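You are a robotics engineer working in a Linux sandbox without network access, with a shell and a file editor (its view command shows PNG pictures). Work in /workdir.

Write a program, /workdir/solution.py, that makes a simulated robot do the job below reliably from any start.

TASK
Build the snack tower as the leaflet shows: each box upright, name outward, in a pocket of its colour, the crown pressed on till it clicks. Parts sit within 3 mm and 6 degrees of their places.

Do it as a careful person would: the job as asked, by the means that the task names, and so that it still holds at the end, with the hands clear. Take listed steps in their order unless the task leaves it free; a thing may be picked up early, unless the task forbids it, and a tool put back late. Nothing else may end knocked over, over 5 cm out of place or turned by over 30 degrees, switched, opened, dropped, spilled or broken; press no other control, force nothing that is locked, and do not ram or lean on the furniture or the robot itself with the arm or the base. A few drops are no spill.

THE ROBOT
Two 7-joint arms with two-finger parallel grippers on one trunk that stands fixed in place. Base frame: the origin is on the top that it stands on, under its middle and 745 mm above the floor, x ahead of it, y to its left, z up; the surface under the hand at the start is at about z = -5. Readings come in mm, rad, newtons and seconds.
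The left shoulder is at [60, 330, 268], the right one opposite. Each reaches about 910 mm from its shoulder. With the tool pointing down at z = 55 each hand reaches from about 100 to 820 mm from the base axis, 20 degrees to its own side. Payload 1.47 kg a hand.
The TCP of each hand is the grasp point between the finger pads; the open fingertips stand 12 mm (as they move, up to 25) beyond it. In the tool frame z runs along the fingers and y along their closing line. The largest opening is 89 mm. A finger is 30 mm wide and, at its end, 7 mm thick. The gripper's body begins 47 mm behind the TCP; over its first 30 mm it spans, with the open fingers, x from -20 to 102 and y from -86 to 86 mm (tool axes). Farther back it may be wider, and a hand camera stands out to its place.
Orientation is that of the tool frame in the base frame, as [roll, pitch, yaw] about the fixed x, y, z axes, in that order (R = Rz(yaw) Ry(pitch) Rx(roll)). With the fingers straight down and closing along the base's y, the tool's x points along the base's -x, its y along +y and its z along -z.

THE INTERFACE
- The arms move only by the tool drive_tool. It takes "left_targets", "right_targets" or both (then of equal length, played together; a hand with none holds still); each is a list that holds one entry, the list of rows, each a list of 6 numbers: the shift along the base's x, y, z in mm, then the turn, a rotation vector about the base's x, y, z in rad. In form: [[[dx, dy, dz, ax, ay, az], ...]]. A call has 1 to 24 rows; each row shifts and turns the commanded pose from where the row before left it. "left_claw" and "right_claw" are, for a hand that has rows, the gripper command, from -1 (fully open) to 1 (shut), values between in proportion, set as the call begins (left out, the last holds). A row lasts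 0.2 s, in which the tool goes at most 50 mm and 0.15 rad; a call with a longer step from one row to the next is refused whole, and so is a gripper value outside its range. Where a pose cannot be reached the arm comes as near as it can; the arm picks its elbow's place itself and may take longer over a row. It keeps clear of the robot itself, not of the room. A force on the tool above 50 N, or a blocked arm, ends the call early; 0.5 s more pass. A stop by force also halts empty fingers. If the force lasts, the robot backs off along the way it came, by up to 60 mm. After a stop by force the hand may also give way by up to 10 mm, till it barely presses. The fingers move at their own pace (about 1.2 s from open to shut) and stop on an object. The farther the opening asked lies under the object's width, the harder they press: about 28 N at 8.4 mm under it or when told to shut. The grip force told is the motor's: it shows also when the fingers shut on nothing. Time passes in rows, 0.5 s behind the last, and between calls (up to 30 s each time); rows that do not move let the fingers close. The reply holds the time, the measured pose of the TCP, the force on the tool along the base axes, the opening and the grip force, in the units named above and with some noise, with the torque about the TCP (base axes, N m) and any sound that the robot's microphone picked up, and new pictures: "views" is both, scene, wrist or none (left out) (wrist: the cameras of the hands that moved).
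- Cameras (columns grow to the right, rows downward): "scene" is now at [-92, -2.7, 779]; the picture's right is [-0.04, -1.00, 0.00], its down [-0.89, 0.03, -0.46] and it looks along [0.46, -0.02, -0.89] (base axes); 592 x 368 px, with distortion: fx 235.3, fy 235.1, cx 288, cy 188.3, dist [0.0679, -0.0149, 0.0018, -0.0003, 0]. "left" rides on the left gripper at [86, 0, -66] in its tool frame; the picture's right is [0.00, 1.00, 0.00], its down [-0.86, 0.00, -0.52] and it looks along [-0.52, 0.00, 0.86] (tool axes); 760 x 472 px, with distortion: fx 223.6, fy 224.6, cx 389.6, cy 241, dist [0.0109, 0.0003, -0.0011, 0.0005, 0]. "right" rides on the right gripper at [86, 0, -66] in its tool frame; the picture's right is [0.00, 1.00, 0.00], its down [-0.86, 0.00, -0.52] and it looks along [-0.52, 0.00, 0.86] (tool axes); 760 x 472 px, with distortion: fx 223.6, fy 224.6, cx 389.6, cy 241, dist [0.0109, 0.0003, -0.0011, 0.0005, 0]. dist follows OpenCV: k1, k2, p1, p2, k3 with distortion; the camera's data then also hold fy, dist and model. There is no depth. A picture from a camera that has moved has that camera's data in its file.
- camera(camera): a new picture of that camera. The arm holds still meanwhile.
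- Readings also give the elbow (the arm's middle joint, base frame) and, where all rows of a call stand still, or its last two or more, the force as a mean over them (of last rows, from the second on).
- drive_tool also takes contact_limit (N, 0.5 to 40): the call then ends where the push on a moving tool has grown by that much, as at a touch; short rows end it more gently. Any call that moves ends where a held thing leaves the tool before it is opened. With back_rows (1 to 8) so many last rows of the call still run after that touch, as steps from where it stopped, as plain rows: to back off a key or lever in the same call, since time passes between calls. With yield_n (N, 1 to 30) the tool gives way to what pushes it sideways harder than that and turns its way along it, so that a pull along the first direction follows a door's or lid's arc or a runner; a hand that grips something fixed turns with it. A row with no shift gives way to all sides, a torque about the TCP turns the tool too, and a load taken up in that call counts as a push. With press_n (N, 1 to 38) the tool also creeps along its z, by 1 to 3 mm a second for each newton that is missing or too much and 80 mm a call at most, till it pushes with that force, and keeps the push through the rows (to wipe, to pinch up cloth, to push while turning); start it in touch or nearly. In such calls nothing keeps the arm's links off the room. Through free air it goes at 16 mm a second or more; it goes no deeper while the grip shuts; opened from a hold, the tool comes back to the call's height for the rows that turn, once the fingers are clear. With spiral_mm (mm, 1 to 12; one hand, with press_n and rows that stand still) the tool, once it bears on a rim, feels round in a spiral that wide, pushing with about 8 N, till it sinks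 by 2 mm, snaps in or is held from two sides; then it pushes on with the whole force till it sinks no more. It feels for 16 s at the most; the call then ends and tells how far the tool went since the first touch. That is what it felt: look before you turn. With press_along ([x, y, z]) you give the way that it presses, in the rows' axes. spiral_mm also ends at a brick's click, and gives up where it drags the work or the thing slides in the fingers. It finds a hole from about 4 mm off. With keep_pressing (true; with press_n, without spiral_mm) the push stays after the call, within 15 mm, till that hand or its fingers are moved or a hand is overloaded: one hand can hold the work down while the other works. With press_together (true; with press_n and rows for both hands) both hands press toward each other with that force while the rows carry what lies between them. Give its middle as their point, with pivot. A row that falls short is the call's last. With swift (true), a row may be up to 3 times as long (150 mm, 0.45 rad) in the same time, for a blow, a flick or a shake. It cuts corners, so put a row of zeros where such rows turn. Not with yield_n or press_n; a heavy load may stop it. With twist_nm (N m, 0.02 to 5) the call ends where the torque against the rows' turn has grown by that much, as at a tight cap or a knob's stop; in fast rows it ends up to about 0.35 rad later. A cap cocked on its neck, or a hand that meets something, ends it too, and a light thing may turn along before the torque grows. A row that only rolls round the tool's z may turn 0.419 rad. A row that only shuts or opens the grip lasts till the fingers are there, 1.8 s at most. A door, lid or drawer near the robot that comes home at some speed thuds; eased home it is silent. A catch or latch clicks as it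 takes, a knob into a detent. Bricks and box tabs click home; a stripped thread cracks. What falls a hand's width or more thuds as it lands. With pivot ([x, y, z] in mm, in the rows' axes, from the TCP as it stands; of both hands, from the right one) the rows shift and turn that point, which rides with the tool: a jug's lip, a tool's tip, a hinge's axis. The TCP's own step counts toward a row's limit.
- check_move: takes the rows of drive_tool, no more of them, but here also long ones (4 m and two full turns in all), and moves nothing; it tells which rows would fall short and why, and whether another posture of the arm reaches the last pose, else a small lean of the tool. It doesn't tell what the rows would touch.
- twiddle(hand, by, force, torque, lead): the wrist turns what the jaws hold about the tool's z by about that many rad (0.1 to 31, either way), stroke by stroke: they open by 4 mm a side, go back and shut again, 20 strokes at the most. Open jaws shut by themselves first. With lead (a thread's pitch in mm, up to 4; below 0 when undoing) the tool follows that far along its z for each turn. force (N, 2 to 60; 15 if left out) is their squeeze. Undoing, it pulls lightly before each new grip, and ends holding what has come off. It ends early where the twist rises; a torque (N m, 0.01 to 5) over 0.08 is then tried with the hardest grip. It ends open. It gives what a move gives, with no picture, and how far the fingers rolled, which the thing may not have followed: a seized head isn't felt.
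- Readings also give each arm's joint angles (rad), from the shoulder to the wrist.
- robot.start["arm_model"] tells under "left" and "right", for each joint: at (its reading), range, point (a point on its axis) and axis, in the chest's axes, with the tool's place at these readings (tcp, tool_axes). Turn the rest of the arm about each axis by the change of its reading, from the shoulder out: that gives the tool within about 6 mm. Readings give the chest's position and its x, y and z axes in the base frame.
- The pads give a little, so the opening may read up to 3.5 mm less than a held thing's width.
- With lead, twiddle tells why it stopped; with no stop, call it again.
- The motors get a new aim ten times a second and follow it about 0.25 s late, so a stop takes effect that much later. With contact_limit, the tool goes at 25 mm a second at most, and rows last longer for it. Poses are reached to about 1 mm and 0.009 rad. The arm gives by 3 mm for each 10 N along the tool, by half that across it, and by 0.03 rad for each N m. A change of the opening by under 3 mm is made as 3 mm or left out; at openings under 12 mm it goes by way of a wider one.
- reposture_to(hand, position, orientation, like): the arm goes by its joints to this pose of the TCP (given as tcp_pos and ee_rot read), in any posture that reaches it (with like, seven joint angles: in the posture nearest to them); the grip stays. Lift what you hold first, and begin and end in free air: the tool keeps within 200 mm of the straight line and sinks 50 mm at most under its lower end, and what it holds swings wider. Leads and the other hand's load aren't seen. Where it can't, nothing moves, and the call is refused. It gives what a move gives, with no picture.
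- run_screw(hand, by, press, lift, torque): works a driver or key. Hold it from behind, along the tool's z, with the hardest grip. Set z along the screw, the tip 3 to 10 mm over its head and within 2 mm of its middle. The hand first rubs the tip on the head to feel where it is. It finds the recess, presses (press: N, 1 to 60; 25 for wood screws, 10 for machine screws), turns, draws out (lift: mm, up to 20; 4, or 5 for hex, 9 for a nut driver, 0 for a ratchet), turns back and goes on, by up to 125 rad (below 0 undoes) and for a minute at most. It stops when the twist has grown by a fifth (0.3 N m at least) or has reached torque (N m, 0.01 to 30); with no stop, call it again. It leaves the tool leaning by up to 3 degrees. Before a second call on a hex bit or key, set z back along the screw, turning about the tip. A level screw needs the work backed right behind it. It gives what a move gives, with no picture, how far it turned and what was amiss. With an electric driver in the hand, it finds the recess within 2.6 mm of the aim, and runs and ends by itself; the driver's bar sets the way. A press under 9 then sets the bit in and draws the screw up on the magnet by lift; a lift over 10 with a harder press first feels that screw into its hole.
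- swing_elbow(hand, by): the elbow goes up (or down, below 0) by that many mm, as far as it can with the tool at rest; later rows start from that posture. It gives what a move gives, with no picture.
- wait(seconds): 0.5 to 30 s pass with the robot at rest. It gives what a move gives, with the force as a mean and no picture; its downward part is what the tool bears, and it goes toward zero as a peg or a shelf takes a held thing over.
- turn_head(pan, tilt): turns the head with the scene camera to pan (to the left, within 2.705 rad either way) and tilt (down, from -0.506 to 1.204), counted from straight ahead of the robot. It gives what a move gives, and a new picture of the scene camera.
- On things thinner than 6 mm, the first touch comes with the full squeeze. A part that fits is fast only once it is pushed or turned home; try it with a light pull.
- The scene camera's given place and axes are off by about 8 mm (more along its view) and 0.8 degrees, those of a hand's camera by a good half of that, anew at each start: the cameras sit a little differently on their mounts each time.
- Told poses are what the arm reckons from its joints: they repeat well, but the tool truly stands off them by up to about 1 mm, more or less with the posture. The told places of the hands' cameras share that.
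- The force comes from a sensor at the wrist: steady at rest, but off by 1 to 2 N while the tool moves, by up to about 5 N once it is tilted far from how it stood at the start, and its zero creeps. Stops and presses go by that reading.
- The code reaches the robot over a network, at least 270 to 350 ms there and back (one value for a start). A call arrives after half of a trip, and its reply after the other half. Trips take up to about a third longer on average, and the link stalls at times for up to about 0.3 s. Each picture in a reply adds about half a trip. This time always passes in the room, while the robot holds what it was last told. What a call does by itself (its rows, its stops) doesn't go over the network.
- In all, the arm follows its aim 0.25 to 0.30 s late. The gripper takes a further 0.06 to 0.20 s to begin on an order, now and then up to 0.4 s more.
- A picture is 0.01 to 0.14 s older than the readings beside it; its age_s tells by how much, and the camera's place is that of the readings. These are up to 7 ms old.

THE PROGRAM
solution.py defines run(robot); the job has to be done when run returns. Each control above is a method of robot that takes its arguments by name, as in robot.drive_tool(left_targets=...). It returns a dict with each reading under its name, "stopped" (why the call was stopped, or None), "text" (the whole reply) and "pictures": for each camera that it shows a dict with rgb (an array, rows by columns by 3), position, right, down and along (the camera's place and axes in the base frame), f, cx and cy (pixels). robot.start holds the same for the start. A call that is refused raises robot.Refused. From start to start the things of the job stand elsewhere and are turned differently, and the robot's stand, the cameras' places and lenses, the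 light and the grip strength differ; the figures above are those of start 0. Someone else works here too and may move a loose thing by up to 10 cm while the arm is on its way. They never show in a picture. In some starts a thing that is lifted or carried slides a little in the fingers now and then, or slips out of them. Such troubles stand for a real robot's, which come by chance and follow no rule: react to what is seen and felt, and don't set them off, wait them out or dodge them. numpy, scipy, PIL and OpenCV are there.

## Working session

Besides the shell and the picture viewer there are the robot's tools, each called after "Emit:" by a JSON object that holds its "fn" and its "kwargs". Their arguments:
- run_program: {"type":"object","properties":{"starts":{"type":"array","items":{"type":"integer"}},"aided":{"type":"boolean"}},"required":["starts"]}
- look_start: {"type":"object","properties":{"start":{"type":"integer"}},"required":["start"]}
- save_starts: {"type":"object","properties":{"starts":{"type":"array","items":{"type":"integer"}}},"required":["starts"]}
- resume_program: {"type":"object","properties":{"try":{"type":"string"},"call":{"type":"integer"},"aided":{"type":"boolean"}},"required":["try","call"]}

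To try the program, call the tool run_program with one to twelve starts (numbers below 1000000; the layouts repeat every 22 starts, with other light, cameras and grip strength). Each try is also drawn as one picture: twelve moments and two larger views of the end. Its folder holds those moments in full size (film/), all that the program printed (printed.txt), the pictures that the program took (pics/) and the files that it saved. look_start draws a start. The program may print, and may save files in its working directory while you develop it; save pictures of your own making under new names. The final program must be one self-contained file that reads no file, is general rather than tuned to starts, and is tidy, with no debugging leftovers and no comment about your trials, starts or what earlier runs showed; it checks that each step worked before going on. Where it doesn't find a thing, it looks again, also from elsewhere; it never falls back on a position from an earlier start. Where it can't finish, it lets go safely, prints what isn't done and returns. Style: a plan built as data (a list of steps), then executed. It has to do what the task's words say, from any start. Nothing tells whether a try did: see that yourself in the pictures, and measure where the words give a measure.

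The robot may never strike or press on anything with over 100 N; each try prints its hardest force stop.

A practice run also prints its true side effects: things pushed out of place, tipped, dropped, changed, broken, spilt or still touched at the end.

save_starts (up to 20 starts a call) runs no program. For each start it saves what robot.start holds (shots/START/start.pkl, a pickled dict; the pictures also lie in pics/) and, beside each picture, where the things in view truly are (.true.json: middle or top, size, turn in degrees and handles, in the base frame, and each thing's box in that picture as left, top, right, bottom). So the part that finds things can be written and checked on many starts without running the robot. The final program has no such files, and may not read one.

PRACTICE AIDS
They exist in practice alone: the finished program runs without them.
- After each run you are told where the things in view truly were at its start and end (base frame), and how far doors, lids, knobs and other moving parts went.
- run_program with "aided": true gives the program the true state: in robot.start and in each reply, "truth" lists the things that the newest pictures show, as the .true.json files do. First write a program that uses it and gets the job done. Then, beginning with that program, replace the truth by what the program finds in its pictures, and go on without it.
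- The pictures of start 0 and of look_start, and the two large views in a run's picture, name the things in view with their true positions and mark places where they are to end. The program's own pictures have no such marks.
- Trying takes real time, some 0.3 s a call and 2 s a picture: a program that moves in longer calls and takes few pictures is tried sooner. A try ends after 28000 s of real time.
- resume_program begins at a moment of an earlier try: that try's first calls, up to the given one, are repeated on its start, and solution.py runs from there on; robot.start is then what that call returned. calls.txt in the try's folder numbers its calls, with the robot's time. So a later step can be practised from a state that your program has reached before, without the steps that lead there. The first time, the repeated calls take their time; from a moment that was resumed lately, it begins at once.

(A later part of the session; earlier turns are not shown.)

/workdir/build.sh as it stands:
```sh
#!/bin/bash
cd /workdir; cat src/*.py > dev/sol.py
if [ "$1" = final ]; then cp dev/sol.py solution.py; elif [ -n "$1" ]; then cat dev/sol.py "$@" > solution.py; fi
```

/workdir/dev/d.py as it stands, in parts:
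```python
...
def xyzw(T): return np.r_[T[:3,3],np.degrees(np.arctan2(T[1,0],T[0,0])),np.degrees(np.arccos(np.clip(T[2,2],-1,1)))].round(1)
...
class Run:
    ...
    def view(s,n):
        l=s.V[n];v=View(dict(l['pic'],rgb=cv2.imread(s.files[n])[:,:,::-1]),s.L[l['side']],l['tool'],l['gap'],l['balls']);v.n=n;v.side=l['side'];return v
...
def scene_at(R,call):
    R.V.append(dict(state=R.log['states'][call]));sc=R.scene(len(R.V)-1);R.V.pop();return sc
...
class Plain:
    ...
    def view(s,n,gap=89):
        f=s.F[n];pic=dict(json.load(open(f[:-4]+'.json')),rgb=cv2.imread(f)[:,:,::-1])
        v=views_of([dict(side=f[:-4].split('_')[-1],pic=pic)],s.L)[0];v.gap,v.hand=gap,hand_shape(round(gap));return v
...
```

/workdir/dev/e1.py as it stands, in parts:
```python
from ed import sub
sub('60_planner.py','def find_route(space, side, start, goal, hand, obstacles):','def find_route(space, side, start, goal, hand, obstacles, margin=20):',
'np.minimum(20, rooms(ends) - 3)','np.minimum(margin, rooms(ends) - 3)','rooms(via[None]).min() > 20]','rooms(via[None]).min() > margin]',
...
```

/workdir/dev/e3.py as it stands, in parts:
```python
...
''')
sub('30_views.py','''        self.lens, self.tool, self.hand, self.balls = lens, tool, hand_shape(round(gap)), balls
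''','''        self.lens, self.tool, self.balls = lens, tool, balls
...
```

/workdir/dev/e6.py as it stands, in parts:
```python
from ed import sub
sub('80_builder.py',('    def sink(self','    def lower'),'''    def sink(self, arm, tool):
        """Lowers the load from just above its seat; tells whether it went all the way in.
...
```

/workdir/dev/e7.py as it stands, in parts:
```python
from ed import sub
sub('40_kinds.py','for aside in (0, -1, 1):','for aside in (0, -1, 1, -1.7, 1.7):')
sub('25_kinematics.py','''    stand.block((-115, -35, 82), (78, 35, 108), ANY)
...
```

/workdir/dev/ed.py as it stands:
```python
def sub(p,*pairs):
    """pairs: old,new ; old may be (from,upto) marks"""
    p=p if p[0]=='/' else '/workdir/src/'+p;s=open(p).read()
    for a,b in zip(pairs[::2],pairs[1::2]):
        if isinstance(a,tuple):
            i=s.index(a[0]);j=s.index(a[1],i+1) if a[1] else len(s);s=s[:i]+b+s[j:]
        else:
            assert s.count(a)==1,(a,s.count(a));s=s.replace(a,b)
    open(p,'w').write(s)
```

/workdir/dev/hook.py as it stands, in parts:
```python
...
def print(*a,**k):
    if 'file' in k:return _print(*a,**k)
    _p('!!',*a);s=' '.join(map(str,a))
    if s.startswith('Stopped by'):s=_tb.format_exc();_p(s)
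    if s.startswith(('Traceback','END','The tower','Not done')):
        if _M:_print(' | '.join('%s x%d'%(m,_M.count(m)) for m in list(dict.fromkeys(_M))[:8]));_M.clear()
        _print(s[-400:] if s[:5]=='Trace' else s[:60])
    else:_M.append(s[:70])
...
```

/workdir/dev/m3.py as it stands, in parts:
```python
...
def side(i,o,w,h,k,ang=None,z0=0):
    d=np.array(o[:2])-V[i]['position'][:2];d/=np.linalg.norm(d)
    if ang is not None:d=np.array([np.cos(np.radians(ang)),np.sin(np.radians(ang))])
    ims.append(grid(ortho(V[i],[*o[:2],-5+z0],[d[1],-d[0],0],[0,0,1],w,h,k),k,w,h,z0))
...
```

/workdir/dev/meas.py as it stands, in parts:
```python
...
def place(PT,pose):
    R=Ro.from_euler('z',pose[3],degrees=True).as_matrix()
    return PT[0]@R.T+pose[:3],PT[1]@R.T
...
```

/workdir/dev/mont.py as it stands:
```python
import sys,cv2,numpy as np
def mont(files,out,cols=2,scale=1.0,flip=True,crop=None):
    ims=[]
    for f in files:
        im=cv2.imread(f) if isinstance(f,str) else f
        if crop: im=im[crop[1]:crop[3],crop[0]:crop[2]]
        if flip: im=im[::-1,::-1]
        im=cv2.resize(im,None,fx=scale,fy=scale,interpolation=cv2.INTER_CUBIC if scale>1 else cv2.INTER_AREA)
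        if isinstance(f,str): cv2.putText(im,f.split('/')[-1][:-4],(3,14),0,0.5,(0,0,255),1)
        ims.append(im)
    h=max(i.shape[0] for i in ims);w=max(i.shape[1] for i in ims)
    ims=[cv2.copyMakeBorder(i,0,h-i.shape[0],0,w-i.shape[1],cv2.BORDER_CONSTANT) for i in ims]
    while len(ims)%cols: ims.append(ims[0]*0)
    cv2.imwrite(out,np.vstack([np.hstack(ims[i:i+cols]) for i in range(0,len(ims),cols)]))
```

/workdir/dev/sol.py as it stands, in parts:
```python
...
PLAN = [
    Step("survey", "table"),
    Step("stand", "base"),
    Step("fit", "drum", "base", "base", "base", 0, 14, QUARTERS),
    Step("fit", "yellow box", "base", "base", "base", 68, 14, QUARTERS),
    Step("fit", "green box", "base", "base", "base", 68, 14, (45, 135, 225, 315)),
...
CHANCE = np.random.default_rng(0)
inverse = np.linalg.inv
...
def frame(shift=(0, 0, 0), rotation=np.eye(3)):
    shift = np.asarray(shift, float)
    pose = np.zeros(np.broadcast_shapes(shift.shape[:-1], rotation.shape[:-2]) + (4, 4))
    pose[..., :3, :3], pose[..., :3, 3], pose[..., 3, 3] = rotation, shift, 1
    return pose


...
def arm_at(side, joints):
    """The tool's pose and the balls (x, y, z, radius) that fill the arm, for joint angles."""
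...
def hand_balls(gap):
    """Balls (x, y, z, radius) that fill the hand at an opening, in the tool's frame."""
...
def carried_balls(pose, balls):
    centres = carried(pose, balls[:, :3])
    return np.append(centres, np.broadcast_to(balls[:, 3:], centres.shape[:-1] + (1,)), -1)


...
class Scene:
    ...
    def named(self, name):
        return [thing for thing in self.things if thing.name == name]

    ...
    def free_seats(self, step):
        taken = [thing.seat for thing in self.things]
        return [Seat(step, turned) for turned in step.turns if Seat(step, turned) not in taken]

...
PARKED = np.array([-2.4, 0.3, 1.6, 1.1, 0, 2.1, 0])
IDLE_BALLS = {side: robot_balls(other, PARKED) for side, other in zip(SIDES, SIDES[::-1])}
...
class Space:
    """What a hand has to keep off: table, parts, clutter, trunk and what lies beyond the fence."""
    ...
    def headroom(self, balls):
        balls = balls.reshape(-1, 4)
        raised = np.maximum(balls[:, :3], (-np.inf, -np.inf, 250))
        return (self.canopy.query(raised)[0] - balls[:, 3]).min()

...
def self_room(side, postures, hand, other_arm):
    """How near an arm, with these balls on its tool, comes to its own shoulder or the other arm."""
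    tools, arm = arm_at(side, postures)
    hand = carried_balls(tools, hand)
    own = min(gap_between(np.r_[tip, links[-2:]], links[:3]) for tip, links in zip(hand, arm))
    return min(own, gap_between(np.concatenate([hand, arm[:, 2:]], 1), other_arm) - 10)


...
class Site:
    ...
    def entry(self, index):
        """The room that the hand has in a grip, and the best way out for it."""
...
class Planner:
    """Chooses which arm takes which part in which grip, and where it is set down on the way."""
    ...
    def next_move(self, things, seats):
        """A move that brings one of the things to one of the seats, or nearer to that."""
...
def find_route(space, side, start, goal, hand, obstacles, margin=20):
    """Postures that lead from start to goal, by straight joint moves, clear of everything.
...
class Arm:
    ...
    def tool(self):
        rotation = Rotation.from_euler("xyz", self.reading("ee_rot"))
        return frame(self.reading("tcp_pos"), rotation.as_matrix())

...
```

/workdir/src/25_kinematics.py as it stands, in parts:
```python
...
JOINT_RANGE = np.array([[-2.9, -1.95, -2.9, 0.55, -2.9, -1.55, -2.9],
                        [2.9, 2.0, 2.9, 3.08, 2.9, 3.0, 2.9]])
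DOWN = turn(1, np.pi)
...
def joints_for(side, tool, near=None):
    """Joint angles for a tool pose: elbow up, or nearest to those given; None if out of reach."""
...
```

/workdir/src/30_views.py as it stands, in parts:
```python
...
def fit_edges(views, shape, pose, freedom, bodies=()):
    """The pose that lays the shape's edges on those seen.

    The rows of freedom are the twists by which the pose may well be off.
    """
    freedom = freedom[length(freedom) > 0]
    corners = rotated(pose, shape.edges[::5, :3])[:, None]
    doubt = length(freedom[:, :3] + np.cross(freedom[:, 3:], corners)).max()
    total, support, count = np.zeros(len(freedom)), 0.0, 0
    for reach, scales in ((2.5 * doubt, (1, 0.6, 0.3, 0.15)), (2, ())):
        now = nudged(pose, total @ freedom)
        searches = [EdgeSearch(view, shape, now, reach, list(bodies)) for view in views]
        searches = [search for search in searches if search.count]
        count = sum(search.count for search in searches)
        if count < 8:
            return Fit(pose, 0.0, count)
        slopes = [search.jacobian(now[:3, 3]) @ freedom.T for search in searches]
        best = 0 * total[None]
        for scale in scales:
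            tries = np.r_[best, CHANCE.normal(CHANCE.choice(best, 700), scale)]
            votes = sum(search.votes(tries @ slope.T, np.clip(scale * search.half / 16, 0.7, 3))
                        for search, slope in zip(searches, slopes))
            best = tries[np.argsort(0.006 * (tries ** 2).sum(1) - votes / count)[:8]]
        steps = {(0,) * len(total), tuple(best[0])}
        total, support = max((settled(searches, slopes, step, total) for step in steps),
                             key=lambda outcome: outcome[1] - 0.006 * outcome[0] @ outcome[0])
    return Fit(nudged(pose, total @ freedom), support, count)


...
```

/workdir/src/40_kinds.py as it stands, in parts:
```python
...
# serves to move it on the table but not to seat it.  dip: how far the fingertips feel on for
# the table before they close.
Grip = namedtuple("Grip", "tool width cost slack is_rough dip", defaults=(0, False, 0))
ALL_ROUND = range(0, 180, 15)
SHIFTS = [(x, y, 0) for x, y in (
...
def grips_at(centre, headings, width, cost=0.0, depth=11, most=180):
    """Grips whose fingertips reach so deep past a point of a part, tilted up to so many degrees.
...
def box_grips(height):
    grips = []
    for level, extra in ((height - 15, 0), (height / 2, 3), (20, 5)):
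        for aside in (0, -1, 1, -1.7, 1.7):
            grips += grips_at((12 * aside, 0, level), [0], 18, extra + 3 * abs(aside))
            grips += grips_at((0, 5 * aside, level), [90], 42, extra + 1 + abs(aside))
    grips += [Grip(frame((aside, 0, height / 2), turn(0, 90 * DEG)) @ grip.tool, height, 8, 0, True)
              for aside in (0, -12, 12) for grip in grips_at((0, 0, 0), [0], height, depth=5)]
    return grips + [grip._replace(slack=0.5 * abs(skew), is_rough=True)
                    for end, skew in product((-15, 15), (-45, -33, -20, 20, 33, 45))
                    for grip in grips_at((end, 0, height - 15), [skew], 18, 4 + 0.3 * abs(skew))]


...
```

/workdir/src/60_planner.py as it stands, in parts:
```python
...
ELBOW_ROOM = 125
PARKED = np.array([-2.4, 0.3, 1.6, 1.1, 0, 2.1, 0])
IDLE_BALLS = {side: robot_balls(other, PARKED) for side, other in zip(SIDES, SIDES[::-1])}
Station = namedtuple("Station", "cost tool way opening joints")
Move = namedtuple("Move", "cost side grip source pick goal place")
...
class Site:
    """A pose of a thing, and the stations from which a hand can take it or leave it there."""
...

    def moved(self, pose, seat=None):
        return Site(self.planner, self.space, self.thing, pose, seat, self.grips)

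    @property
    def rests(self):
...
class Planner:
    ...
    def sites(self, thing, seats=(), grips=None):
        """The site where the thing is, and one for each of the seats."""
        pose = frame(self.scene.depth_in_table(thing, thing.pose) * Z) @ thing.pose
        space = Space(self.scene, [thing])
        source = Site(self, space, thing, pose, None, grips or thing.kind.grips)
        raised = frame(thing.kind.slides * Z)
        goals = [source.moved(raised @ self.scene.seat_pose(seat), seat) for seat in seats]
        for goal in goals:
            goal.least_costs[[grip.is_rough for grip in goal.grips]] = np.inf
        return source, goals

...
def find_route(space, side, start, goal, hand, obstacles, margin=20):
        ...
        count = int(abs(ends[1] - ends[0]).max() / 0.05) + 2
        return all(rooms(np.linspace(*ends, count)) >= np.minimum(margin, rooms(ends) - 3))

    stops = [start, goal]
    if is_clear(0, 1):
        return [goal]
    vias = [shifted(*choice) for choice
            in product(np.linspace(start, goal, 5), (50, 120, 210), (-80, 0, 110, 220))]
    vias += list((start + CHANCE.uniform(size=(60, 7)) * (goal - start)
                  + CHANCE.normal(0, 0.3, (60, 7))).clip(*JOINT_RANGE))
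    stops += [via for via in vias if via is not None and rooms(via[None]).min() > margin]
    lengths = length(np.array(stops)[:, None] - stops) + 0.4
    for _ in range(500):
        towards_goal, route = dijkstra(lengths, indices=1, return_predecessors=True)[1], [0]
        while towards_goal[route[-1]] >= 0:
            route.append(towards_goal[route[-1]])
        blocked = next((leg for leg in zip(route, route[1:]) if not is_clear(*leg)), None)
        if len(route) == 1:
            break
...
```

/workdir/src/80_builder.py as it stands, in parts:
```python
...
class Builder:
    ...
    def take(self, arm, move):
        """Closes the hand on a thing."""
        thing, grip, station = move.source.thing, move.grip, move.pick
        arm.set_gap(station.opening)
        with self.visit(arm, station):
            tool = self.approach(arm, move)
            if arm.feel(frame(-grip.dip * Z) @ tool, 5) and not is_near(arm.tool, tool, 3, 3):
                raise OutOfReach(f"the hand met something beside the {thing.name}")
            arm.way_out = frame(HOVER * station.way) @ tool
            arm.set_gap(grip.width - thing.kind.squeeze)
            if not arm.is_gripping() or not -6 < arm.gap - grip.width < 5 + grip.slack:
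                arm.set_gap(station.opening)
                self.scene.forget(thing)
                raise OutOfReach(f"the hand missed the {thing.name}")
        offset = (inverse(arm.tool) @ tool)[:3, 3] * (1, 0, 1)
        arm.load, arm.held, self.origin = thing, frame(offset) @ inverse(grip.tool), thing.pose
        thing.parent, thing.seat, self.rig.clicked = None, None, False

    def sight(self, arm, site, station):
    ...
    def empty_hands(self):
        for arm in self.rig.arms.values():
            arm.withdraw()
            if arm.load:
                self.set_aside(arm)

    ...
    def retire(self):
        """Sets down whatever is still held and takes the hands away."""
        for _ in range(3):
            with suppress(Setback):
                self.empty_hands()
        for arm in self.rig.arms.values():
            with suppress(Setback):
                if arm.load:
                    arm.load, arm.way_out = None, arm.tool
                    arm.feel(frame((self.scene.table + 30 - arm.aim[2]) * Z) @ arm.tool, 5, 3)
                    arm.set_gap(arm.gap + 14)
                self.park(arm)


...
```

```bash
cd /workdir && grep -H "RELAY" runs/0{28,33,34,35,36,37,41}_start*/trace.txt | grep box | grep -v " g[0-9] " | cut -c1-200; for d in runs/034_start86 runs/034_start108 runs/028_start42; do echo $d; grep -A14 "purple box left RELAY" $d/trace.txt | cut -c1-170 | head -24; done
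```

```text
runs/028_start42/trace.txt:MOVE call 372 t830 purple box left RELAY c58 w18 g10 lean 75/75 [ 56.  427.5  -7.3] [164.  -58.   -6.5]
runs/034_start108/trace.txt:MOVE call 369 t787 purple box left RELAY c40 w18 g10 lean 45/45 [ 55.  426.8  -5. ] [452.    2.   -6.3]
runs/034_start86/trace.txt:MOVE call 386 t854 purple box left RELAY c42 w18 g10 lean 45/45 [ 55.6 427.9  -1.7] [332.  242.   -1.9]
runs/041_start130/trace.txt:MOVE call 420 t966 purple box left RELAY c58 w18 g13 lean 75/75 [ 55.7 428.2  -6.1] [464.   38.   -6.6]
runs/034_start86
MOVE call 386 t854 purple box left RELAY c42 w18 g10 lean 45/45 [ 55.6 427.9  -1.7] [332.  242.   -1.9]
   track purple box [103] OK m1.92 q1.27 s1.16 w1619 n125 [ 0.1 -0.6  0.1  0.6  0.   0.6]
   track purple box [104] OK m1.88 q1.18 s1.18 w1498 n125 [ 0.1 -0.3 -0.6  0.1 -0.   0.1]
   feel (5,) False [-0.   0.1  0.7  0.  -0.2  0.3] [0.3 0.4 0.9]
   held gap 17.6 F 13.0 [0.5 0.  0.4 0.  0.  0. ]
   track purple box [105] OK m1.03 q0.14 s0.95 w384 n16 [-0.4  0.   0.4  0.  -0.7 -0. ]
   feel (5,) False [-0.4 -0.3  1.1  0.  -0.1 -0. ] [ 0.6 -0.6 -0.1]
   track purple box [106] OK m1.47 q0.89 s0.94 w1351 n16 [-1.5 -0.   1.2  0.  -2.1  0. ]
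   feel (2, 4) True [-0.2 -0.5  5.4  0.1  0.1 -0. ] [ 0.5 -0.6  0.9]
   track purple box [107] OK m1.75 q1.38 s0.97 w1169 n125 [ -0.2   4.1  -0.3 -11.5  -0.  -12.3]
MOVE call 410 t910 purple box right 270 c5 w42 g2 lean 0/0 [330.3 238.3  -1.6] [278.5 105.8  96. ]
   track purple box [108] OK m1.71 q0.99 s1.11 w1616 n101 [-1.1 -0.2 -1.1  0.   0.  -2.5]
   track purple box [109] OK m1.91 q1.09 s1.26 w1944 n101 [ 0.1  0.   0.7 -0.  -0.  -0.6]
   feel (5,) False [ 0.4  0.2 -0.1 -0.  -0.1 -0. ] [0.5 0.5 0. ]
   held gap 41.2 F 10.5 [-0.3  0.  -0.6  0.   0.   0. ]
runs/034_start108
MOVE call 369 t787 purple box left RELAY c40 w18 g10 lean 45/45 [ 55.  426.8  -5. ] [452.    2.   -6.3]
   track purple box [101] OK m1.92 q1.31 s1.14 w1807 n125 [0.4 0.8 1.  1.8 0.  1.8]
   track purple box [102] OK m1.95 q1.31 s1.17 w1681 n122 [-0.  -0.1 -0.4  0.1 -0.   0.1]
   feel (5,) False [ 0.6 -0.1 -0.1  0.2  0.3 -0.2] [ 1.   0.8 -0.5]
   held gap 17.6 F 11.8 [ 0.2  0.  -0.2  0.   0.   0. ]
   REFUSED 382  was refused: it found no way there; nothing moved left [360. 330. 368.] [0.63, -0.17, -0.3, 1.85, -0.37, 2.03, -0.62] from [-1.91, -0.34, -0.09, 2.02, 0.2
   track purple box [103] OK m1.48 q0.89 s0.94 w1117 n16 [-2.4  0.   1.2 -0.  -2.1 -0. ]
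   feel (5,) False [ 0.5  0.3 -0.9 -0.1  0.1  0.2] [0.6 2.3 1.3]
   track purple box [104] OK m1.55 q0.98 s0.96 w1113 n16 [-1.4 -0.   0.6 -0.  -1.5 -0. ]
   feel (2, 4) True [ 0.9 -0.3  4.9  0.  -0.   0.1] [0.5 2.4 1.2]
   track purple box [105] OK m1.70 q1.35 s0.92 w1216 n125 [ -1.9   3.1   1.   -9.9   0.  -10.6]
MOVE call 393 t844 purple box left 270 c5 w42 g2 lean 0/0 [450.    5.2  -5.8] [278.5 106.7  92.9]
   track purple box [106] OK m1.94 q1.26 s1.19 w1824 n101 [-1.4 -0.2 -0.8  0.  -0.  -5.4]
   track purple box [107] OK m1.95 q1.19 s1.24 w2085 n101 [ 0.1 -0.2  0.7  0.   0.  -0.4]
   feel (5,) False [-0.7  0.  -0.8  0.   0.1 -0.5] [0.3 0.6 0.8]
runs/028_start42
MOVE call 372 t830 purple box left RELAY c58 w18 g10 lean 75/75 [ 56.  427.5  -7.3] [164.  -58.   -6.5]
   track purple box [99] OK m1.79 q1.26 s1.03 w1673 n125 [ 0.3  0.3 -0.2 -0.4 -0.   0.1]
   track purple box [100] OK m1.79 q1.20 s1.07 w1466 n125 [ 0.   0.1 -0.3 -0.3  0.   0.1]
   feel (5,) False [-0.2  0.4  0.2  0.2 -0.  -0.1] [-3.5  0.2 -0.4]
   held gap 17.5 F 16.1 [-0.   0.  -0.6  0.   0.   0. ]
   REFUSED 385  was refused: it found no way there; nothing moved left [291. 614. 397.] [-0.38, 0.29, -0.78, 1.29, 0.28, 2.31, -2.32] from [-1.01, 0.66, -1.36, 1.93, 0.21
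   REFUSED 385  was refused: it found no way there; nothing moved left [ 94. 633. 312.] [-0.7, 0.47, -1.07, 1.61, 0.24, 2.35, 0.18] from [-1.01, 0.66, -1.36, 1.93, 0.21, 
   track purple box [101] OK m1.01 q0.88 s0.48 w907 n24 [ 0.9 -0.   1.5 -0.  -1.2 -0. ]
   feel (5,) False [-0.1  0.9  0.5 -0.2 -0.1 -0.1] [ 1.6  1.4 -3.3]
   track purple box [102] LOST m0.88 q0.78 s0.42 w817 n24 [ 0.2 -0.  -0.3 -0.  -0.1  0. ]
   feel (2, 4) True [ 0.2  0.8  4.7 -0.1 -0.   0.1] [ 1.8  1.4 -3.3]
   track purple box [103] OK m1.74 q1.38 s0.96 w884 n59 [ 0.4 -4.   2.7 18.  -0.  -4.4]
MOVE call 399 t922 purple box left 270 c5 w42 g2 lean 0/0 [159.8 -60.5  -6.8] [277.9 105.1  90.7]
   track purple box [104] OK m1.85 q1.17 s1.14 w1665 n101 [ 0.5  0.4 -1.1  0.   0.  -1. ]
   track purple box [105] OK m1.97 q1.17 s1.27 w2020 n101 [-0.2 -0.2  1.3 -0.   0.   0. ]
```

```bash
cd /workdir/dev && cat > /tmp/e.py <<'EOF'
from ed import sub
sub('40_kinds.py',
'''# the table before they close.
Grip = namedtuple("Grip", "tool width cost slack is_rough dip", defaults=(0, False, 0))
''',
'''# the table before they close.  squared: the grip that a skew one becomes as they close.
Grip = namedtuple("Grip", "tool width cost slack is_rough dip squared",
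                  defaults=(0, False, 0, None))
''',
'''    return grips + [grip._replace(slack=0.5 * abs(skew), is_rough=True)
                    for end, skew in product((-15, 15), (-45, -33, -20, 20, 33, 45))
                    for grip in grips_at((end, 0, height - 15), [skew], 18, 4 + 0.3 * abs(skew))]
''',
'''    for end, skew in product((-15, 15), (-45, -33, -20, 20, 33, 45)):
        askew, square = (grips_at((end, 0, height - 15), [heading], 18) for heading in (skew, 0))
        grips += [Grip(grip.tool, 18, 4 + 0.3 * abs(skew), 0.5 * abs(skew), True, squared=squared)
                  for grip, squared in zip(askew, square)]
    return grips
''')
sub('60_planner.py',
'''    def moved(self, pose, seat=None):
        return Site(self.planner, self.space, self.thing, pose, seat, self.grips)
''',
'''    def moved(self, pose, seat=None):
        grips = [grip.squared or grip for grip in self.grips]
        return Site(self.planner, self.space, self.thing, pose, seat, grips)
''',
'''[[grip.is_rough for grip in goal.grips]]''','''[[grip.is_rough for grip in source.grips]]''')
sub('80_builder.py',
'''        offset = (inverse(arm.tool) @ tool)[:3, 3] * (1, 0, 1)
        arm.load, arm.held, self.origin = thing, frame(offset) @ inverse(grip.tool), thing.pose
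''',
'''        offset = (inverse(arm.tool) @ tool)[:3, 3] * (1, 0, 1)
        held = inverse((grip.squared or grip).tool)
        arm.load, arm.held, self.origin = thing, frame(offset) @ held, tool @ held
''',
'''            with suppress(Setback):
                self.empty_hands()
        for arm in self.rig.arms.values():
            with suppress(Setback):
''','''            with suppress(Exception):
                self.empty_hands()
        for arm in self.rig.arms.values():
            with suppress(Exception):
''')
sub('30_views.py','''corners)).max()''','''corners)).max(initial=0)''')
EOF
PYTHONPATH=. python /tmp/e.py; cat p1.py; cat p1all.sh
```

```text
from d import *
def desc(m):
    ln=lambda s:round(np.degrees(np.arccos(-s.tool[2,2].clip(-1,1))));i=[g is m.grip for g in m.source.grips].index(True)
    return '%s %s%s c%.0f w%d g%d lean %d/%d room %.0f/%.0f'%(m.source.thing.name[:7],m.side[0],'' if m.goal.seat else ' RELAY',m.cost,m.grip.width,m.grip.cost,ln(m.pick),ln(m.place),m.source.entry(i)[0],m.goal.entry(i)[0])
_fr=find_route;TT=[]
def find_route(*a):
    t=time.time();r=_fr(*a);TT.append(time.time()-t);return r
for n in map(int,sys.argv[1:]):
    sc=scene_of(n);pl=Planner(sc);t0=time.time();o=[];b=sc.the('base');sides='';q=dict.fromkeys(SIDES,PARKED);vias=0
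    m=pl.base_shift()
    if m:o.append('SHIFT %d'%apart(b.pose,m.goal.pose)[0]);sc.move(b,m.goal.pose)
    sc.move(b,pl.base_front())
    for st in PLAN:
        if st.action!='fit':continue
        for it in range(10):
            th=[t for t in sc.named(st.part) if t.parent is None]
            if not th:break
            seats=sc.free_seats(st)
            m=pl.next_move(th,seats)
            if m is None:
                o.append('FAIL %s %s'%(st.part,th[0].pose[:2,3].round()));t=th[0];sc.move(t,sc.seat_pose(seats[0]));t.parent=sc.the(st.on);t.seat=seats[0];continue
            t=m.source.thing;sides+=m.side[0]
            hand=hand_balls(round(m.pick.opening))
            r1=find_route(Space(sc),m.side,q[m.side],m.pick.joints,hand,IDLE_BALLS[m.side])
            r2=find_route(Space(sc,[t]),m.side,m.pick.joints,m.place.joints,np.r_[hand,carried_balls(inverse(m.grip.tool),t.shape.beads)],IDLE_BALLS[m.side]);q=dict.fromkeys(SIDES,PARKED);q[m.side]=m.place.joints
            if r1 is None or r2 is None:o.append('NOROUTE %s %d %s %s %s'%(desc(m),r1 is None,m.pick.joints,m.place.joints,xyzw(t.pose)))
            else: vias+=len(r1)+len(r2)-2
            if m.cost>14 or not m.goal.seat:o.append(desc(m))
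            sc.move(t,m.goal.pose)
            if m.goal.seat:t.parent=sc.the(st.on);t.seat=m.goal.seat
    print(n,'%d/%.1f/%d'%(time.time()-t0,max(TT[-36:]),vias),sides,vias,' | '.join(o),flush=True)
export OMP_NUM_THREADS=1
python p1.py 0 1 2 3 4 5 6 7 8 9 > /tmp/p1a.txt 2>&1 &
python p1.py 10 11 12 13 14 15 16 17 18 19 20 21 > /tmp/p1b.txt 2>&1; wait
cat /tmp/p1a.txt /tmp/p1b.txt | python -c "
import sys,re
for l in sys.stdin:
    p=l.strip().split(' ',4);print(p[:2],len(p[2]),[x for x in (p[4] if len(p)>4 else '').split(' | ') if 'FAIL' in x or 'NOROUTE' in x or re.search(r' c([3-9]\d|2[5-9]|\d\d\d) ',x) or 'small' in x])"
```

```bash
cd /workdir && ./build.sh && cd dev && export OMP_NUM_THREADS=1 && cat > /tmp/t.py <<'EOF'
from d import *
def desc(m):
    ln=lambda s:round(np.degrees(np.arccos(-s.tool[2,2].clip(-1,1))));i=[g is m.grip for g in m.source.grips].index(True)
    return '%s %s%s c%.0f w%d g%.1f lean %d/%d room %.1f/%.0f'%(m.source.thing.name[:7],m.side[0],'' if m.goal.seat else ' RELAY',m.cost,m.grip.width,m.grip.cost,ln(m.pick),ln(m.place),m.source.entry(i)[0],m.goal.entry(i)[0])
for name,call in (('041_start130',420),('034_start86',386),('034_start108',369)):
    R=Run(name);c=max(k for k in R.log['states'] if k<=call);sc=scene_at(R,c);pl=Planner(sc)
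    st=[s for s in PLAN if s.part=='purple box'][0]
    th=[t for t in sc.named('purple box') if t.seat is None];t0=time.time()
    m=pl.next_move(th,sc.free_seats(st));t=m.source.thing
    print(name,c,desc(m),xyzw(t.pose),xyzw(m.goal.pose),round(time.time()-t0),m.pick.joints,m.place.joints,m.pick.way)
    for k in range(3):
        t0=time.time();hand=hand_balls(18)
        r2=find_route(Space(sc,[t]),m.side,m.pick.joints,m.place.joints,np.r_[hand,carried_balls(inverse((m.grip.squared or m.grip).tool),t.shape.beads)],IDLE_BALLS[m.side])
        print('  route',r2 and [arm_at(m.side,q)[0][:3,3].round() for q in r2],round(time.time()-t0))
EOF
PYTHONPATH=. python /tmp/t.py
```

```text
Traceback (most recent call last):
  File "/tmp/t.py", line 1, in <module>
    from d import *
  File "/workdir/dev/d.py", line 2, in <module>
    from sol import *
  File "/workdir/dev/sol.py", line 14, in <module>
    import cv2
ModuleNotFoundError: No module named 'cv2'
```

```bash
cd /workdir/dev && export OMP_NUM_THREADS=1 && cp /tmp/t.py t130.py && python t130.py
```

```text
041_start130 420 purple  l RELAY c60 w18 g13.9 lean 75/75 room 2.5/15 [ 55.7 428.2  -6.1 -67.4   0. ] [116.  122.   -6.6   0.    0. ] 2 [ 2.44  1.15  1.46  2.54 -0.24  1.81 -2.08] [-2.21  0.95 -1.53  2.78 -0.1   1.26  2.11] [0. 0. 1.]
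  route None 6
  route None 5
  route None 4
034_start86 386 purple  l RELAY c42 w18 g10.0 lean 45/45 room 1.6/17 [ 55.6 427.9  -1.7 -66.7   0. ] [332.  242.   -1.9 135.    0. ] 6 [-2.08 -0.48 -0.    2.73  0.17  1.66  0.19] [ 0.61  0.17 -0.11  2.07 -0.18  1.67 -0.23] [0. 0. 1.]
  route [array([ 46., 512., 323.]), array([205., 477., 392.]), array([350., 224., 170.])] 1
  route [array([ -1., 537., 252.]), array([207., 664., 421.]), array([350., 224., 170.])] 2
  route [array([  6., 508., 579.]), array([350., 224., 170.])] 1
034_start108 369 purple  l RELAY c39 w18 g10.0 lean 45/45 room 1.8/30 [ 55.  426.8  -5.  -65.    0. ] [248.  254.   -6.3 180.    0. ] 5 [-2.1  -0.48 -0.01  2.74  0.17  1.65  0.19] [ 0.15 -0.06  0.04  2.36  0.14  1.62  0.14] [0. 0. 1.]
  route [array([-12., 654., 366.]), array([187., 444., 383.]), array([273., 254., 166.])] 2
  route [array([-83., 566., 259.]), array([106., 467., 382.]), array([255., 370., 291.]), array([273., 254., 166.])] 1
  route [array([177., 698., 638.]), array([273., 254., 166.])] 1
```

```bash
cd /workdir/dev && export OMP_NUM_THREADS=1 && cat > t131.py <<'EOF'
from d import *
R=Run('041_start130');sc=scene_at(R,420);pl=Planner(sc)
st=[s for s in PLAN if s.part=='purple box'][0]
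th=[t for t in sc.named('purple box') if t.seat is None]
m=pl.next_move(th,sc.free_seats(st));t=m.source.thing
hand=np.r_[hand_balls(18),carried_balls(inverse((m.grip.squared or m.grip).tool),t.shape.beads)]
space=Space(sc,[t]);side='left'
def rooms(postures):
    tools, arm = arm_at(side, postures)
    tips = carried_balls(tools, hand)
    return np.r_[space.rooms(tips), space.headroom(tips[:, ::3]), space.rooms(arm[:, 3:]), self_room(side, postures, hand, IDLE_BALLS[side])]
for q in (m.pick.joints,m.place.joints):
    print(q,arm_at(side,q)[0][:3],rooms(q[None]).round())
print(arm_at(side,m.pick.joints)[1].round())
mid=joints_for(side,frame((400,330,320),DOWN))
for a,b in ((m.pick.joints,mid),(mid,m.place.joints),(m.pick.joints,PARKED)):
  for k in range(3):
    r=find_route(space,side,a,b,hand,IDLE_BALLS[side]);print(r and [(q,arm_at(side,q)[0][:3,3].round()) for q in r])
print(JOINT_RANGE)
EOF
python t131.py; cat ../src/25_kinematics.py | sed -n 1,116p
```

```text
[ 2.44  1.15  1.46  2.54 -0.24  1.81 -2.08] [[  0.21  -0.57   0.8   38.33]
 [ -0.15  -0.82  -0.55 450.04]
 [  0.97  -0.    -0.26 159.67]] [ inf  20.   5. 349. 489.   6.  inf  inf  inf 524. 614.   5.]
[-2.21  0.95 -1.53  2.78 -0.1   1.26  2.11] [[  0.26  -0.     0.97  86.96]
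 [ -0.    -1.    -0.   122.  ]
 [  0.97  -0.    -0.26 159.18]] [ inf  56.  inf 348. 511. 269.  inf  inf  inf 522. 559. 144.]
[[  18.  380.  268.   75.]
 [ -15.  313.  299.   70.]
 [ -45.  242.  329.   65.]
 [-111.  212.  358.   70.]
 [-180.  196.  382.   75.]
 [-230.  267.  368.   65.]
 [-228.  333.  342.   55.]
 [-215.  396.  315.   58.]
 [-201.  459.  287.   58.]
 [-188.  525.  259.   62.]
 [-158.  585.  224.   48.]
 [-114.  555.  209.   42.]]
[(array([ 1.6 , -0.54,  1.43,  1.97, -0.54,  1.86, -2.53]), array([-235.,  201.,  381.])), (array([ 0.95, -1.01, -0.46,  2.26, -0.39,  1.82, -2.55]), array([290., 330., 370.])), (array([ 1.08, -0.74, -0.76,  2.2 , -0.48,  1.54, -2.65]), array([400., 330., 320.]))]
[(array([ 1.86, -0.42,  1.12,  1.79, -0.19,  1.53, -2.9 ]), array([-353.,  249.,  403.])), (array([ 1.43, -0.8 ,  0.1 ,  2.03, -0.27,  2.44, -2.51]), array([109., 271., 456.])), (array([ 1.08, -0.74, -0.76,  2.2 , -0.48,  1.54, -2.65]), array([400., 330., 320.]))]
[(array([ 1.75, -1.29,  0.74,  1.67, -0.15,  1.37, -1.78]), array([-250.,  375.,  673.])), (array([ 1.08, -0.74, -0.76,  2.2 , -0.48,  1.54, -2.65]), array([400., 330., 320.]))]
[(array([ 0.26, -0.37, -0.78,  1.79, -0.35,  2.07, -1.51]), array([243., 564., 392.])), (array([-0.58, -0.04, -1.13,  1.9 , -0.43,  2.03, -0.43]), array([-89., 598., 317.])), (array([-2.21,  0.95, -1.53,  2.78, -0.1 ,  1.26,  2.11]), array([ 87., 122., 159.]))]
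[(array([ 0.26, -0.37, -0.78,  1.79, -0.35,  2.07, -1.51]), array([243., 564., 392.])), (array([-0.58, -0.04, -1.13,  1.9 , -0.43,  2.03, -0.43]), array([-89., 598., 317.])), (array([-2.21,  0.95, -1.53,  2.78, -0.1 ,  1.26,  2.11]), array([ 87., 122., 159.]))]
[(array([ 0.26, -0.37, -0.78,  1.79, -0.35,  2.07, -1.51]), array([243., 564., 392.])), (array([-0.58, -0.04, -1.13,  1.9 , -0.43,  2.03, -0.43]), array([-89., 598., 317.])), (array([-2.21,  0.95, -1.53,  2.78, -0.1 ,  1.26,  2.11]), array([ 87., 122., 159.]))]
[(array([ 0.8 ,  0.61,  2.21,  1.87,  0.13,  1.47, -1.37]), array([-329.,  262.,  440.])), (array([ 0.49,  1.29,  2.36,  2.44,  0.39,  2.34, -1.02]), array([ 54., 328., 399.])), (array([-1.54,  0.55,  2.06,  1.36,  0.04,  2.31, -0.29]), array([330., 290., 511.])), (array([-2.4,  0.3,  1.6,  1.1,  0. ,  2.1,  0. ]), array([269., 659., 526.]))]
[(array([ 1.5 ,  0.37,  1.82,  1.56, -0.31,  1.54, -1.75]), array([-423.,  284.,  419.])), (array([ 0.49,  1.29,  2.36,  2.44,  0.39,  2.34, -1.02]), array([ 54., 328., 399.])), (array([-1.54,  0.55,  2.06,  1.36,  0.04,  2.31, -0.29]), array([330., 290., 511.])), (array([-2.4,  0.3,  1.6,  1.1,  0. ,  2.1,  0. ]), array([269., 659., 526.]))]
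[(array([ 1.44,  0.87,  2.13,  1.65,  0.5 ,  1.75, -1.54]), array([-237.,  412.,  590.])), (array([ 0.49,  1.29,  2.36,  2.44,  0.39,  2.34, -1.02]), array([ 54., 328., 399.])), (array([-1.54,  0.55,  2.06,  1.36,  0.04,  2.31, -0.29]), array([330., 290., 511.])), (array([-2.4,  0.3,  1.6,  1.1,  0. ,  2.1,  0. ]), array([269., 659., 526.]))]
[[-2.9  -1.95 -2.9   0.55 -2.9  -1.55 -2.9 ]
 [ 2.9   2.    2.9   3.08  2.9   3.    2.9 ]]


# ---------------------------------------------------------------- the robot's build

SIDES = ("left", "right")
SHOULDERS = {"left": np.array([60.0, 330, 268]), "right": np.array([60.0, -330, 268])}
SIGNS = {"left": np.array([-1, 1, -1, 1, -1, 1, -1]), "right": np.ones(7)}
UPPER_ARM, FOREARM, WRIST = np.array([[52.5, 0, 293], [-77.5, 0, 342.5], [-76, 0, 246.8]])
JOINT_RANGE = np.array([[-2.9, -1.95, -2.9, 0.55, -2.9, -1.55, -2.9],
                        [2.9, 2.0, 2.9, 3.08, 2.9, 3.0, 2.9]])
DOWN = turn(1, np.pi)


def arm_at(side, joints):
    """The tool's pose and the balls (x, y, z, radius) that fill the arm, for joint angles."""
    q = np.moveaxis(joints * SIGNS[side], -1, 0)
    shoulder = frame(SHOULDERS[side], turn(2, q[0]) @ turn(1, q[1]))
    upper = shoulder @ spin(q[2])
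    fore = upper @ frame(UPPER_ARM, turn(1, q[3]))
    wrist = fore @ frame(FOREARM, turn(2, q[4]) @ turn(1, q[5]))
    centres = np.concatenate([
        carried(shoulder, [(0, 65 * SIGNS[side][0], 0), (0, 35 * SIGNS[side][0], 75)]),
        carried(upper, [(0, 0, 150), (20, 0, 225), UPPER_ARM]),
        carried(fore, [(-65, 0, 60), (-77, 0, 130), (-77, 0, 200), (-77, 0, 270), FOREARM]),
        carried(wrist, [(-76, 0, 0), (-76, 0, 55)])], -2)
    radii = np.broadcast_to([75, 70, 65, 70, 75, 65, 55, 58, 58, 62, 48, 42], centres.shape[:-1])
    return wrist @ frame(WRIST, turn(2, q[6] - np.pi)), np.append(centres, radii[..., None], -1)


def postures_for(side, tool, q7):
    """The joint angles that give a tool pose, for each angle of the last joint that allows it."""
    wrist = tool[:3, :3] @ turn(2, np.pi - q7)
    span = tool[:3, 3] - wrist @ WRIST - SHOULDERS[side]
    a, b = length(UPPER_ARM), length(FOREARM)
    bend = np.arctan2(UPPER_ARM[0], UPPER_ARM[2]) - np.arctan2(FOREARM[0], FOREARM[2])
    with np.errstate(invalid="ignore", divide="ignore"):
        q4 = np.arccos((length(span) ** 2 - a * a - b * b) / (2 * a * b)) + bend
        in_fore, in_wrist = turn(1, -q4) @ UPPER_ARM + FOREARM, np.einsum("nji,nj->ni", wrist, span)
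        q5 = np.arcsin(-in_wrist[:, 1] / in_fore[:, 0])
        q6 = (np.arctan2(in_fore[:, 0] * np.cos(q5), in_fore[:, 2])
              - np.arctan2(in_wrist[:, 0], in_wrist[:, 2]) + np.pi) % (2 * np.pi) - np.pi
        upper = wrist @ turn(1, -q6) @ turn(2, -q5) @ turn(1, -q4)
        q = np.concatenate([np.c_[np.arctan2(sign * upper[:, 1, 2], sign * upper[:, 0, 2]),
                                  sign * np.arccos(upper[:, 2, 2]),
                                  np.arctan2(sign * upper[:, 2, 1], -sign * upper[:, 2, 0]),
                                  q4, q5, q6, q7] for sign in (1, -1)])
        return q[((q > JOINT_RANGE[0]) & (q < JOINT_RANGE[1])).all(1)] * SIGNS[side]


def strain(postures):
    """How awkward postures are: elbow or wrist turned aside, joints near their ends."""
    slack = np.minimum(postures - JOINT_RANGE[0], JOINT_RANGE[1] - postures).min(-1)
    return postures[..., 2] ** 2 + 2 * postures[..., 4] ** 2 + 20 * (0.25 - slack).clip(0)


def joints_for(side, tool, near=None):
    """Joint angles for a tool pose: elbow up, or nearest to those given; None if out of reach."""
    best, spans = (np.zeros(7), (2.89, 0.03)) if near is None else (near, (0.7, 0.01))
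    for span in spans:
        q = postures_for(side, tool, best[6] * SIGNS[side][6] + np.linspace(-span, span, 161))
        if not len(q):
            return None
        best = q[np.argmin(strain(q) if near is None else length(q - near))]
    return best


@lru_cache(maxsize=None)
def hand_balls(gap):
    """Balls (x, y, z, radius) that fill the hand at an opening, in the tool's frame."""
    tip, half = tip_reach(gap), gap / 2
    joint = np.array([0, half + 12, tip - 47])
    knuckle = np.array([0, np.interp(gap, (0, 45, 89), (44, 65, 79)),
                        np.interp(gap, (0, 45, 89), (-43, -51, -68))])
    jaw = [(lattice((-11.5, -4, 4, 11.5), [half + 3.5], [tip - 3.5]), 3.7),
           (lattice((-9, 0, 9), [half + 6.5], tip - np.array([15, 24, 33, 42])), 6.7),
           (joint + np.linspace(0, 1, 5)[:, None] * (knuckle - joint), 9.5)]
    parts = jaw + [(centres * (1, -1, 1), radius) for centres, radius in jaw] + [
        (lattice((-12, 10), (-41, -20, 0, 20, 41), [-59]), 13),
        (lattice([0], (-24, 0, 24), (-82, -110)), 31), (lattice([0], (-14, 14), (-138, -165)), 40),
        (np.array([(-40, 0, -90), (-40, 0, -108)]), 21), (np.array([(88, 0, -80)]), 24),
        (np.array([(60, 0, -102)]), 12)]
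    return np.vstack([np.c_[centres, np.full(len(centres), radius)] for centres, radius in parts])


def carried_balls(pose, balls):
    centres = carried(pose, balls[:, :3])
    return np.append(centres, np.broadcast_to(balls[:, 3:], centres.shape[:-1] + (1,)), -1)


def robot_balls(side, joints):
    """Balls that fill an arm and its open hand."""
    tool, balls = arm_at(side, joints)
    return np.r_[balls, carried_balls(tool, lattice((-20, 60), (-45, 45), (-90, -15), [50]))]


def gap_between(balls, others):
    balls = balls.reshape(-1, 1, 4)
    return (length(balls[..., :3] - others[:, :3]) - balls[..., 3] - others[:, 3]).min()


def trunk_points():
    """Points on the parts of the robot that never move: the arms' columns and the head's stand."""
    column, stand = Shape(pitch=6), Shape(pitch=6)
    column.lathe([(64, 0), (66, 50), (66, 320)], ANY)
    stand.lathe([(52, 0), (52, 90)], ANY)
    stand.block((-113, -33, 84), (75, 33, 105), ANY)
    stand.block((-38, -14, 105), (22, 14, 800), ANY)
    points = stand.patches[:, :3] - 0.17 * np.maximum(stand.patches[:, 2:3] - 108, 0) * X
    return np.concatenate([points] + [column.patches[:, :3] + shoulder * (1, 1, 0)
                                      for shoulder in SHOULDERS.values()])


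TRUNK = cKDTree(trunk_points())
TRUNK_BALLS = np.r_[lattice([60], (-330, 330), np.arange(0, 290, 40), [52]),
                    lattice([0], [0], (20, 60), [48]), lattice((-80, -30, 10, 50), [0], [95], [32]),
                    [(10 - 0.17 * z, 0, z, 26) for z in range(130, 500, 35)]]
```

```bash
cd /workdir/dev && export OMP_NUM_THREADS=1 && cat > t132.py <<'EOF'
from d import *
R=Run('041_start130');n=len(R.V)
print([ (i,xyzw(R.V[i]['tool'])) for i in range(n-5,n)])
cv2.imwrite('/tmp/a.png',np.vstack([np.hstack([R.view(i).rgb[:,:,::-1] for i in p]) for p in ((n-4,n-3),(n-2,n-1))]))
print(R.log.keys())
EOF
python t132.py; ls ../runs/041_start130; grep -n "REFUSED" -B3 -A6 hook.py | head -40
```

```text
[(109, array([295.1,  25.3, 266.9, 102.5, 179.9])), (110, array([ 37.9, 450.5, 159.6, -34.7, 105. ])), (111, array([ 38. , 449.3,  85.2, -32.8, 105. ])), (112, array([280.1, 330. , 156.3,   8.3, 143.8])), (113, array([280.1, 330. , 156.3,   8.3, 143.8]))]
dict_keys(['views', 'states', 'end', 'clutter', 'spots'])
calls.txt
film
film.png
log.pkl
pics
printed.txt
solution.py
trace.txt
30-        c=before(*a,**k) if before else None
31-        try:r=f(*a,**k)
32-        except OutOfReach as e:
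33:            if name=='call':_N[0]-=1;_p('   REFUSED',_N[0],str(e)[-50:],k.get('hand'),np.round(k.get('position',0)),np.round(k.get('like',0),2).tolist(),'from',a[0].arms[k.get('hand','left')].joints.round(2).tolist())
34-            raise
35-        if after:after(r,c,*a,**k)
36-        return r
37-    setattr(cls,name,g)
38-def _call(r,c,s,control,**k):
39-    if r.get('stopped') and 'changed by as much' not in r['stopped'] or r.get('heard'):_p('   call',_N[0],control,r.get('stopped'),r.get('heard'))
```

View /tmp/a.png

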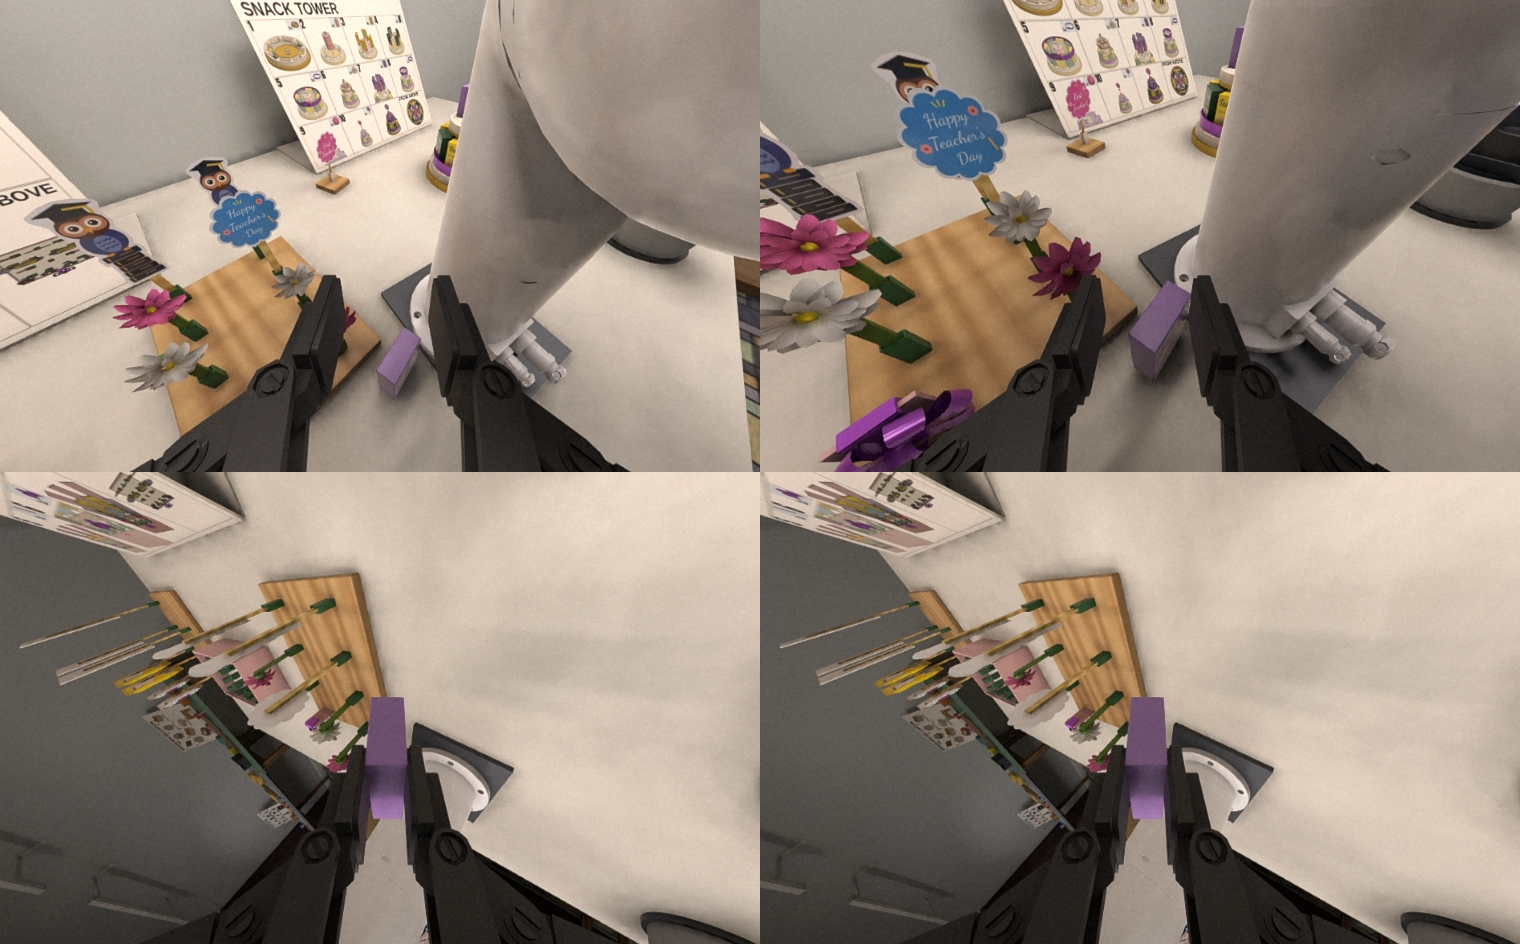

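```bash
cd /workdir/dev && export OMP_NUM_THREADS=1 && cat > e.py <<'EOF'
from ed import sub
sub('60_planner.py',
'''        return np.r_[space.rooms(tips), space.headroom(tips[:, ::3]), space.rooms(arm[:, 3:]),
                     self_room(side, postures, hand, obstacles)]
''',
'''        return np.r_[space.rooms(tips), space.headroom(tips[:, ::3]), space.rooms(arm[:, 3:]),
                     self_room(side, postures, hand, obstacles), tools[:, 2, 3].min() - 90]
''',
'''    vias += list((start + CHANCE.uniform(size=(60, 7)) * (goal - start)
                  + CHANCE.normal(0, 0.3, (60, 7))).clip(*JOINT_RANGE))
''',
'''    for first, last, count in ((start, goal, 60), (start, AHEAD, 15), (AHEAD, goal, 15)):
        between = first + CHANCE.uniform(size=(count, 7)) * (last - first)
        vias += list(CHANCE.normal(between, 0.3).clip(*JOINT_RANGE))
''',
'''PARKED = np.array([-2.4, 0.3, 1.6, 1.1, 0, 2.1, 0])
''','''PARKED = np.array([-2.4, 0.3, 1.6, 1.1, 0, 2.1, 0])
AHEAD = np.array([0, -0.5, 0, 1.9, 0, 1.7, 0])
''')
EOF
python e.py; cd ..; ./build.sh; cd dev; python -c "
from d import *
print(arm_at('left',AHEAD)[0])"; python t130.py; bash p1all.sh
```

```text
[[  1.    -0.     0.04 376.14]
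 [ -0.    -1.     0.   330.  ]
 [  0.04  -0.    -1.   441.46]
 [  0.     0.     0.     1.  ]]
041_start130 420 purple  l RELAY c60 w18 g13.9 lean 75/75 room 2.5/15 [ 55.7 428.2  -6.1 -67.4   0. ] [116.  122.   -6.6   0.    0. ] 3 [ 2.44  1.15  1.46  2.54 -0.24  1.81 -2.08] [-2.21  0.95 -1.53  2.78 -0.1   1.26  2.11] [0. 0. 1.]
  route None 32
  route None 36
  route None 18
034_start86 386 purple  l RELAY c42 w18 g10.0 lean 45/45 room 1.6/17 [ 55.6 427.9  -1.7 -66.7   0. ] [332.  242.   -1.9 135.    0. ] 6 [-2.08 -0.48 -0.    2.73  0.17  1.66  0.19] [ 0.61  0.17 -0.11  2.07 -0.18  1.67 -0.23] [0. 0. 1.]
  route [array([-227.,  532.,  300.]), array([205., 477., 392.]), array([350., 224., 170.])] 3
  route [array([  6., 685., 354.]), array([428., 438., 332.]), array([350., 224., 170.])] 2
  route [array([  2., 480., 317.]), array([205., 477., 392.]), array([350., 224., 170.])] 2
034_start108 369 purple  l RELAY c39 w18 g10.0 lean 45/45 room 1.8/30 [ 55.  426.8  -5.  -65.    0. ] [248.  254.   -6.3 180.    0. ] 5 [-2.1  -0.48 -0.01  2.74  0.17  1.65  0.19] [ 0.15 -0.06  0.04  2.36  0.14  1.62  0.14] [0. 0. 1.]
  route [array([-104.,  498.,  456.]), array([308., 607., 375.]), array([273., 254., 166.])] 2
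  route [array([  3., 659., 302.]), array([214., 543., 553.]), array([273., 254., 166.])] 2
  route [array([307., 684., 571.]), array([273., 254., 166.])] 1
['0', '13/0.4/7'] 18 []
['1', '17/0.3/5'] 18 []
['2', '12/1.3/8'] 18 []
['3', '56/0.3/10'] 20 []
['4', '37/2.4/11'] 19 []
['5', '15/0.5/5'] 18 []
['6', '35/0.3/5'] 19 []
['7', '33/1.9/8'] 19 ['yellow  r RELAY c32 w42 g5 lean 30/30 room 9/30']
['8', '15/1.0/6'] 19 []
['9', '59/0.6/17'] 20 []
['10', '19/0.7/12'] 18 []
['11', '9/0.4/14'] 18 []
['12', '34/1.0/14'] 19 []
['13', '16/0.9/16'] 19 []
['14', '14/0.7/8'] 18 []
['15', '9/0.4/9'] 18 []
['16', '15/0.6/9'] 19 []
['17', '11/0.4/6'] 18 []
['18', '14/0.4/10'] 19 []
['19', '10/0.5/9'] 18 []
['20', '20/2.1/15'] 19 ['purple  l RELAY c34 w18 g10 lean 45/45 room 2/18']
['21', '10/0.9/11'] 18 []
```

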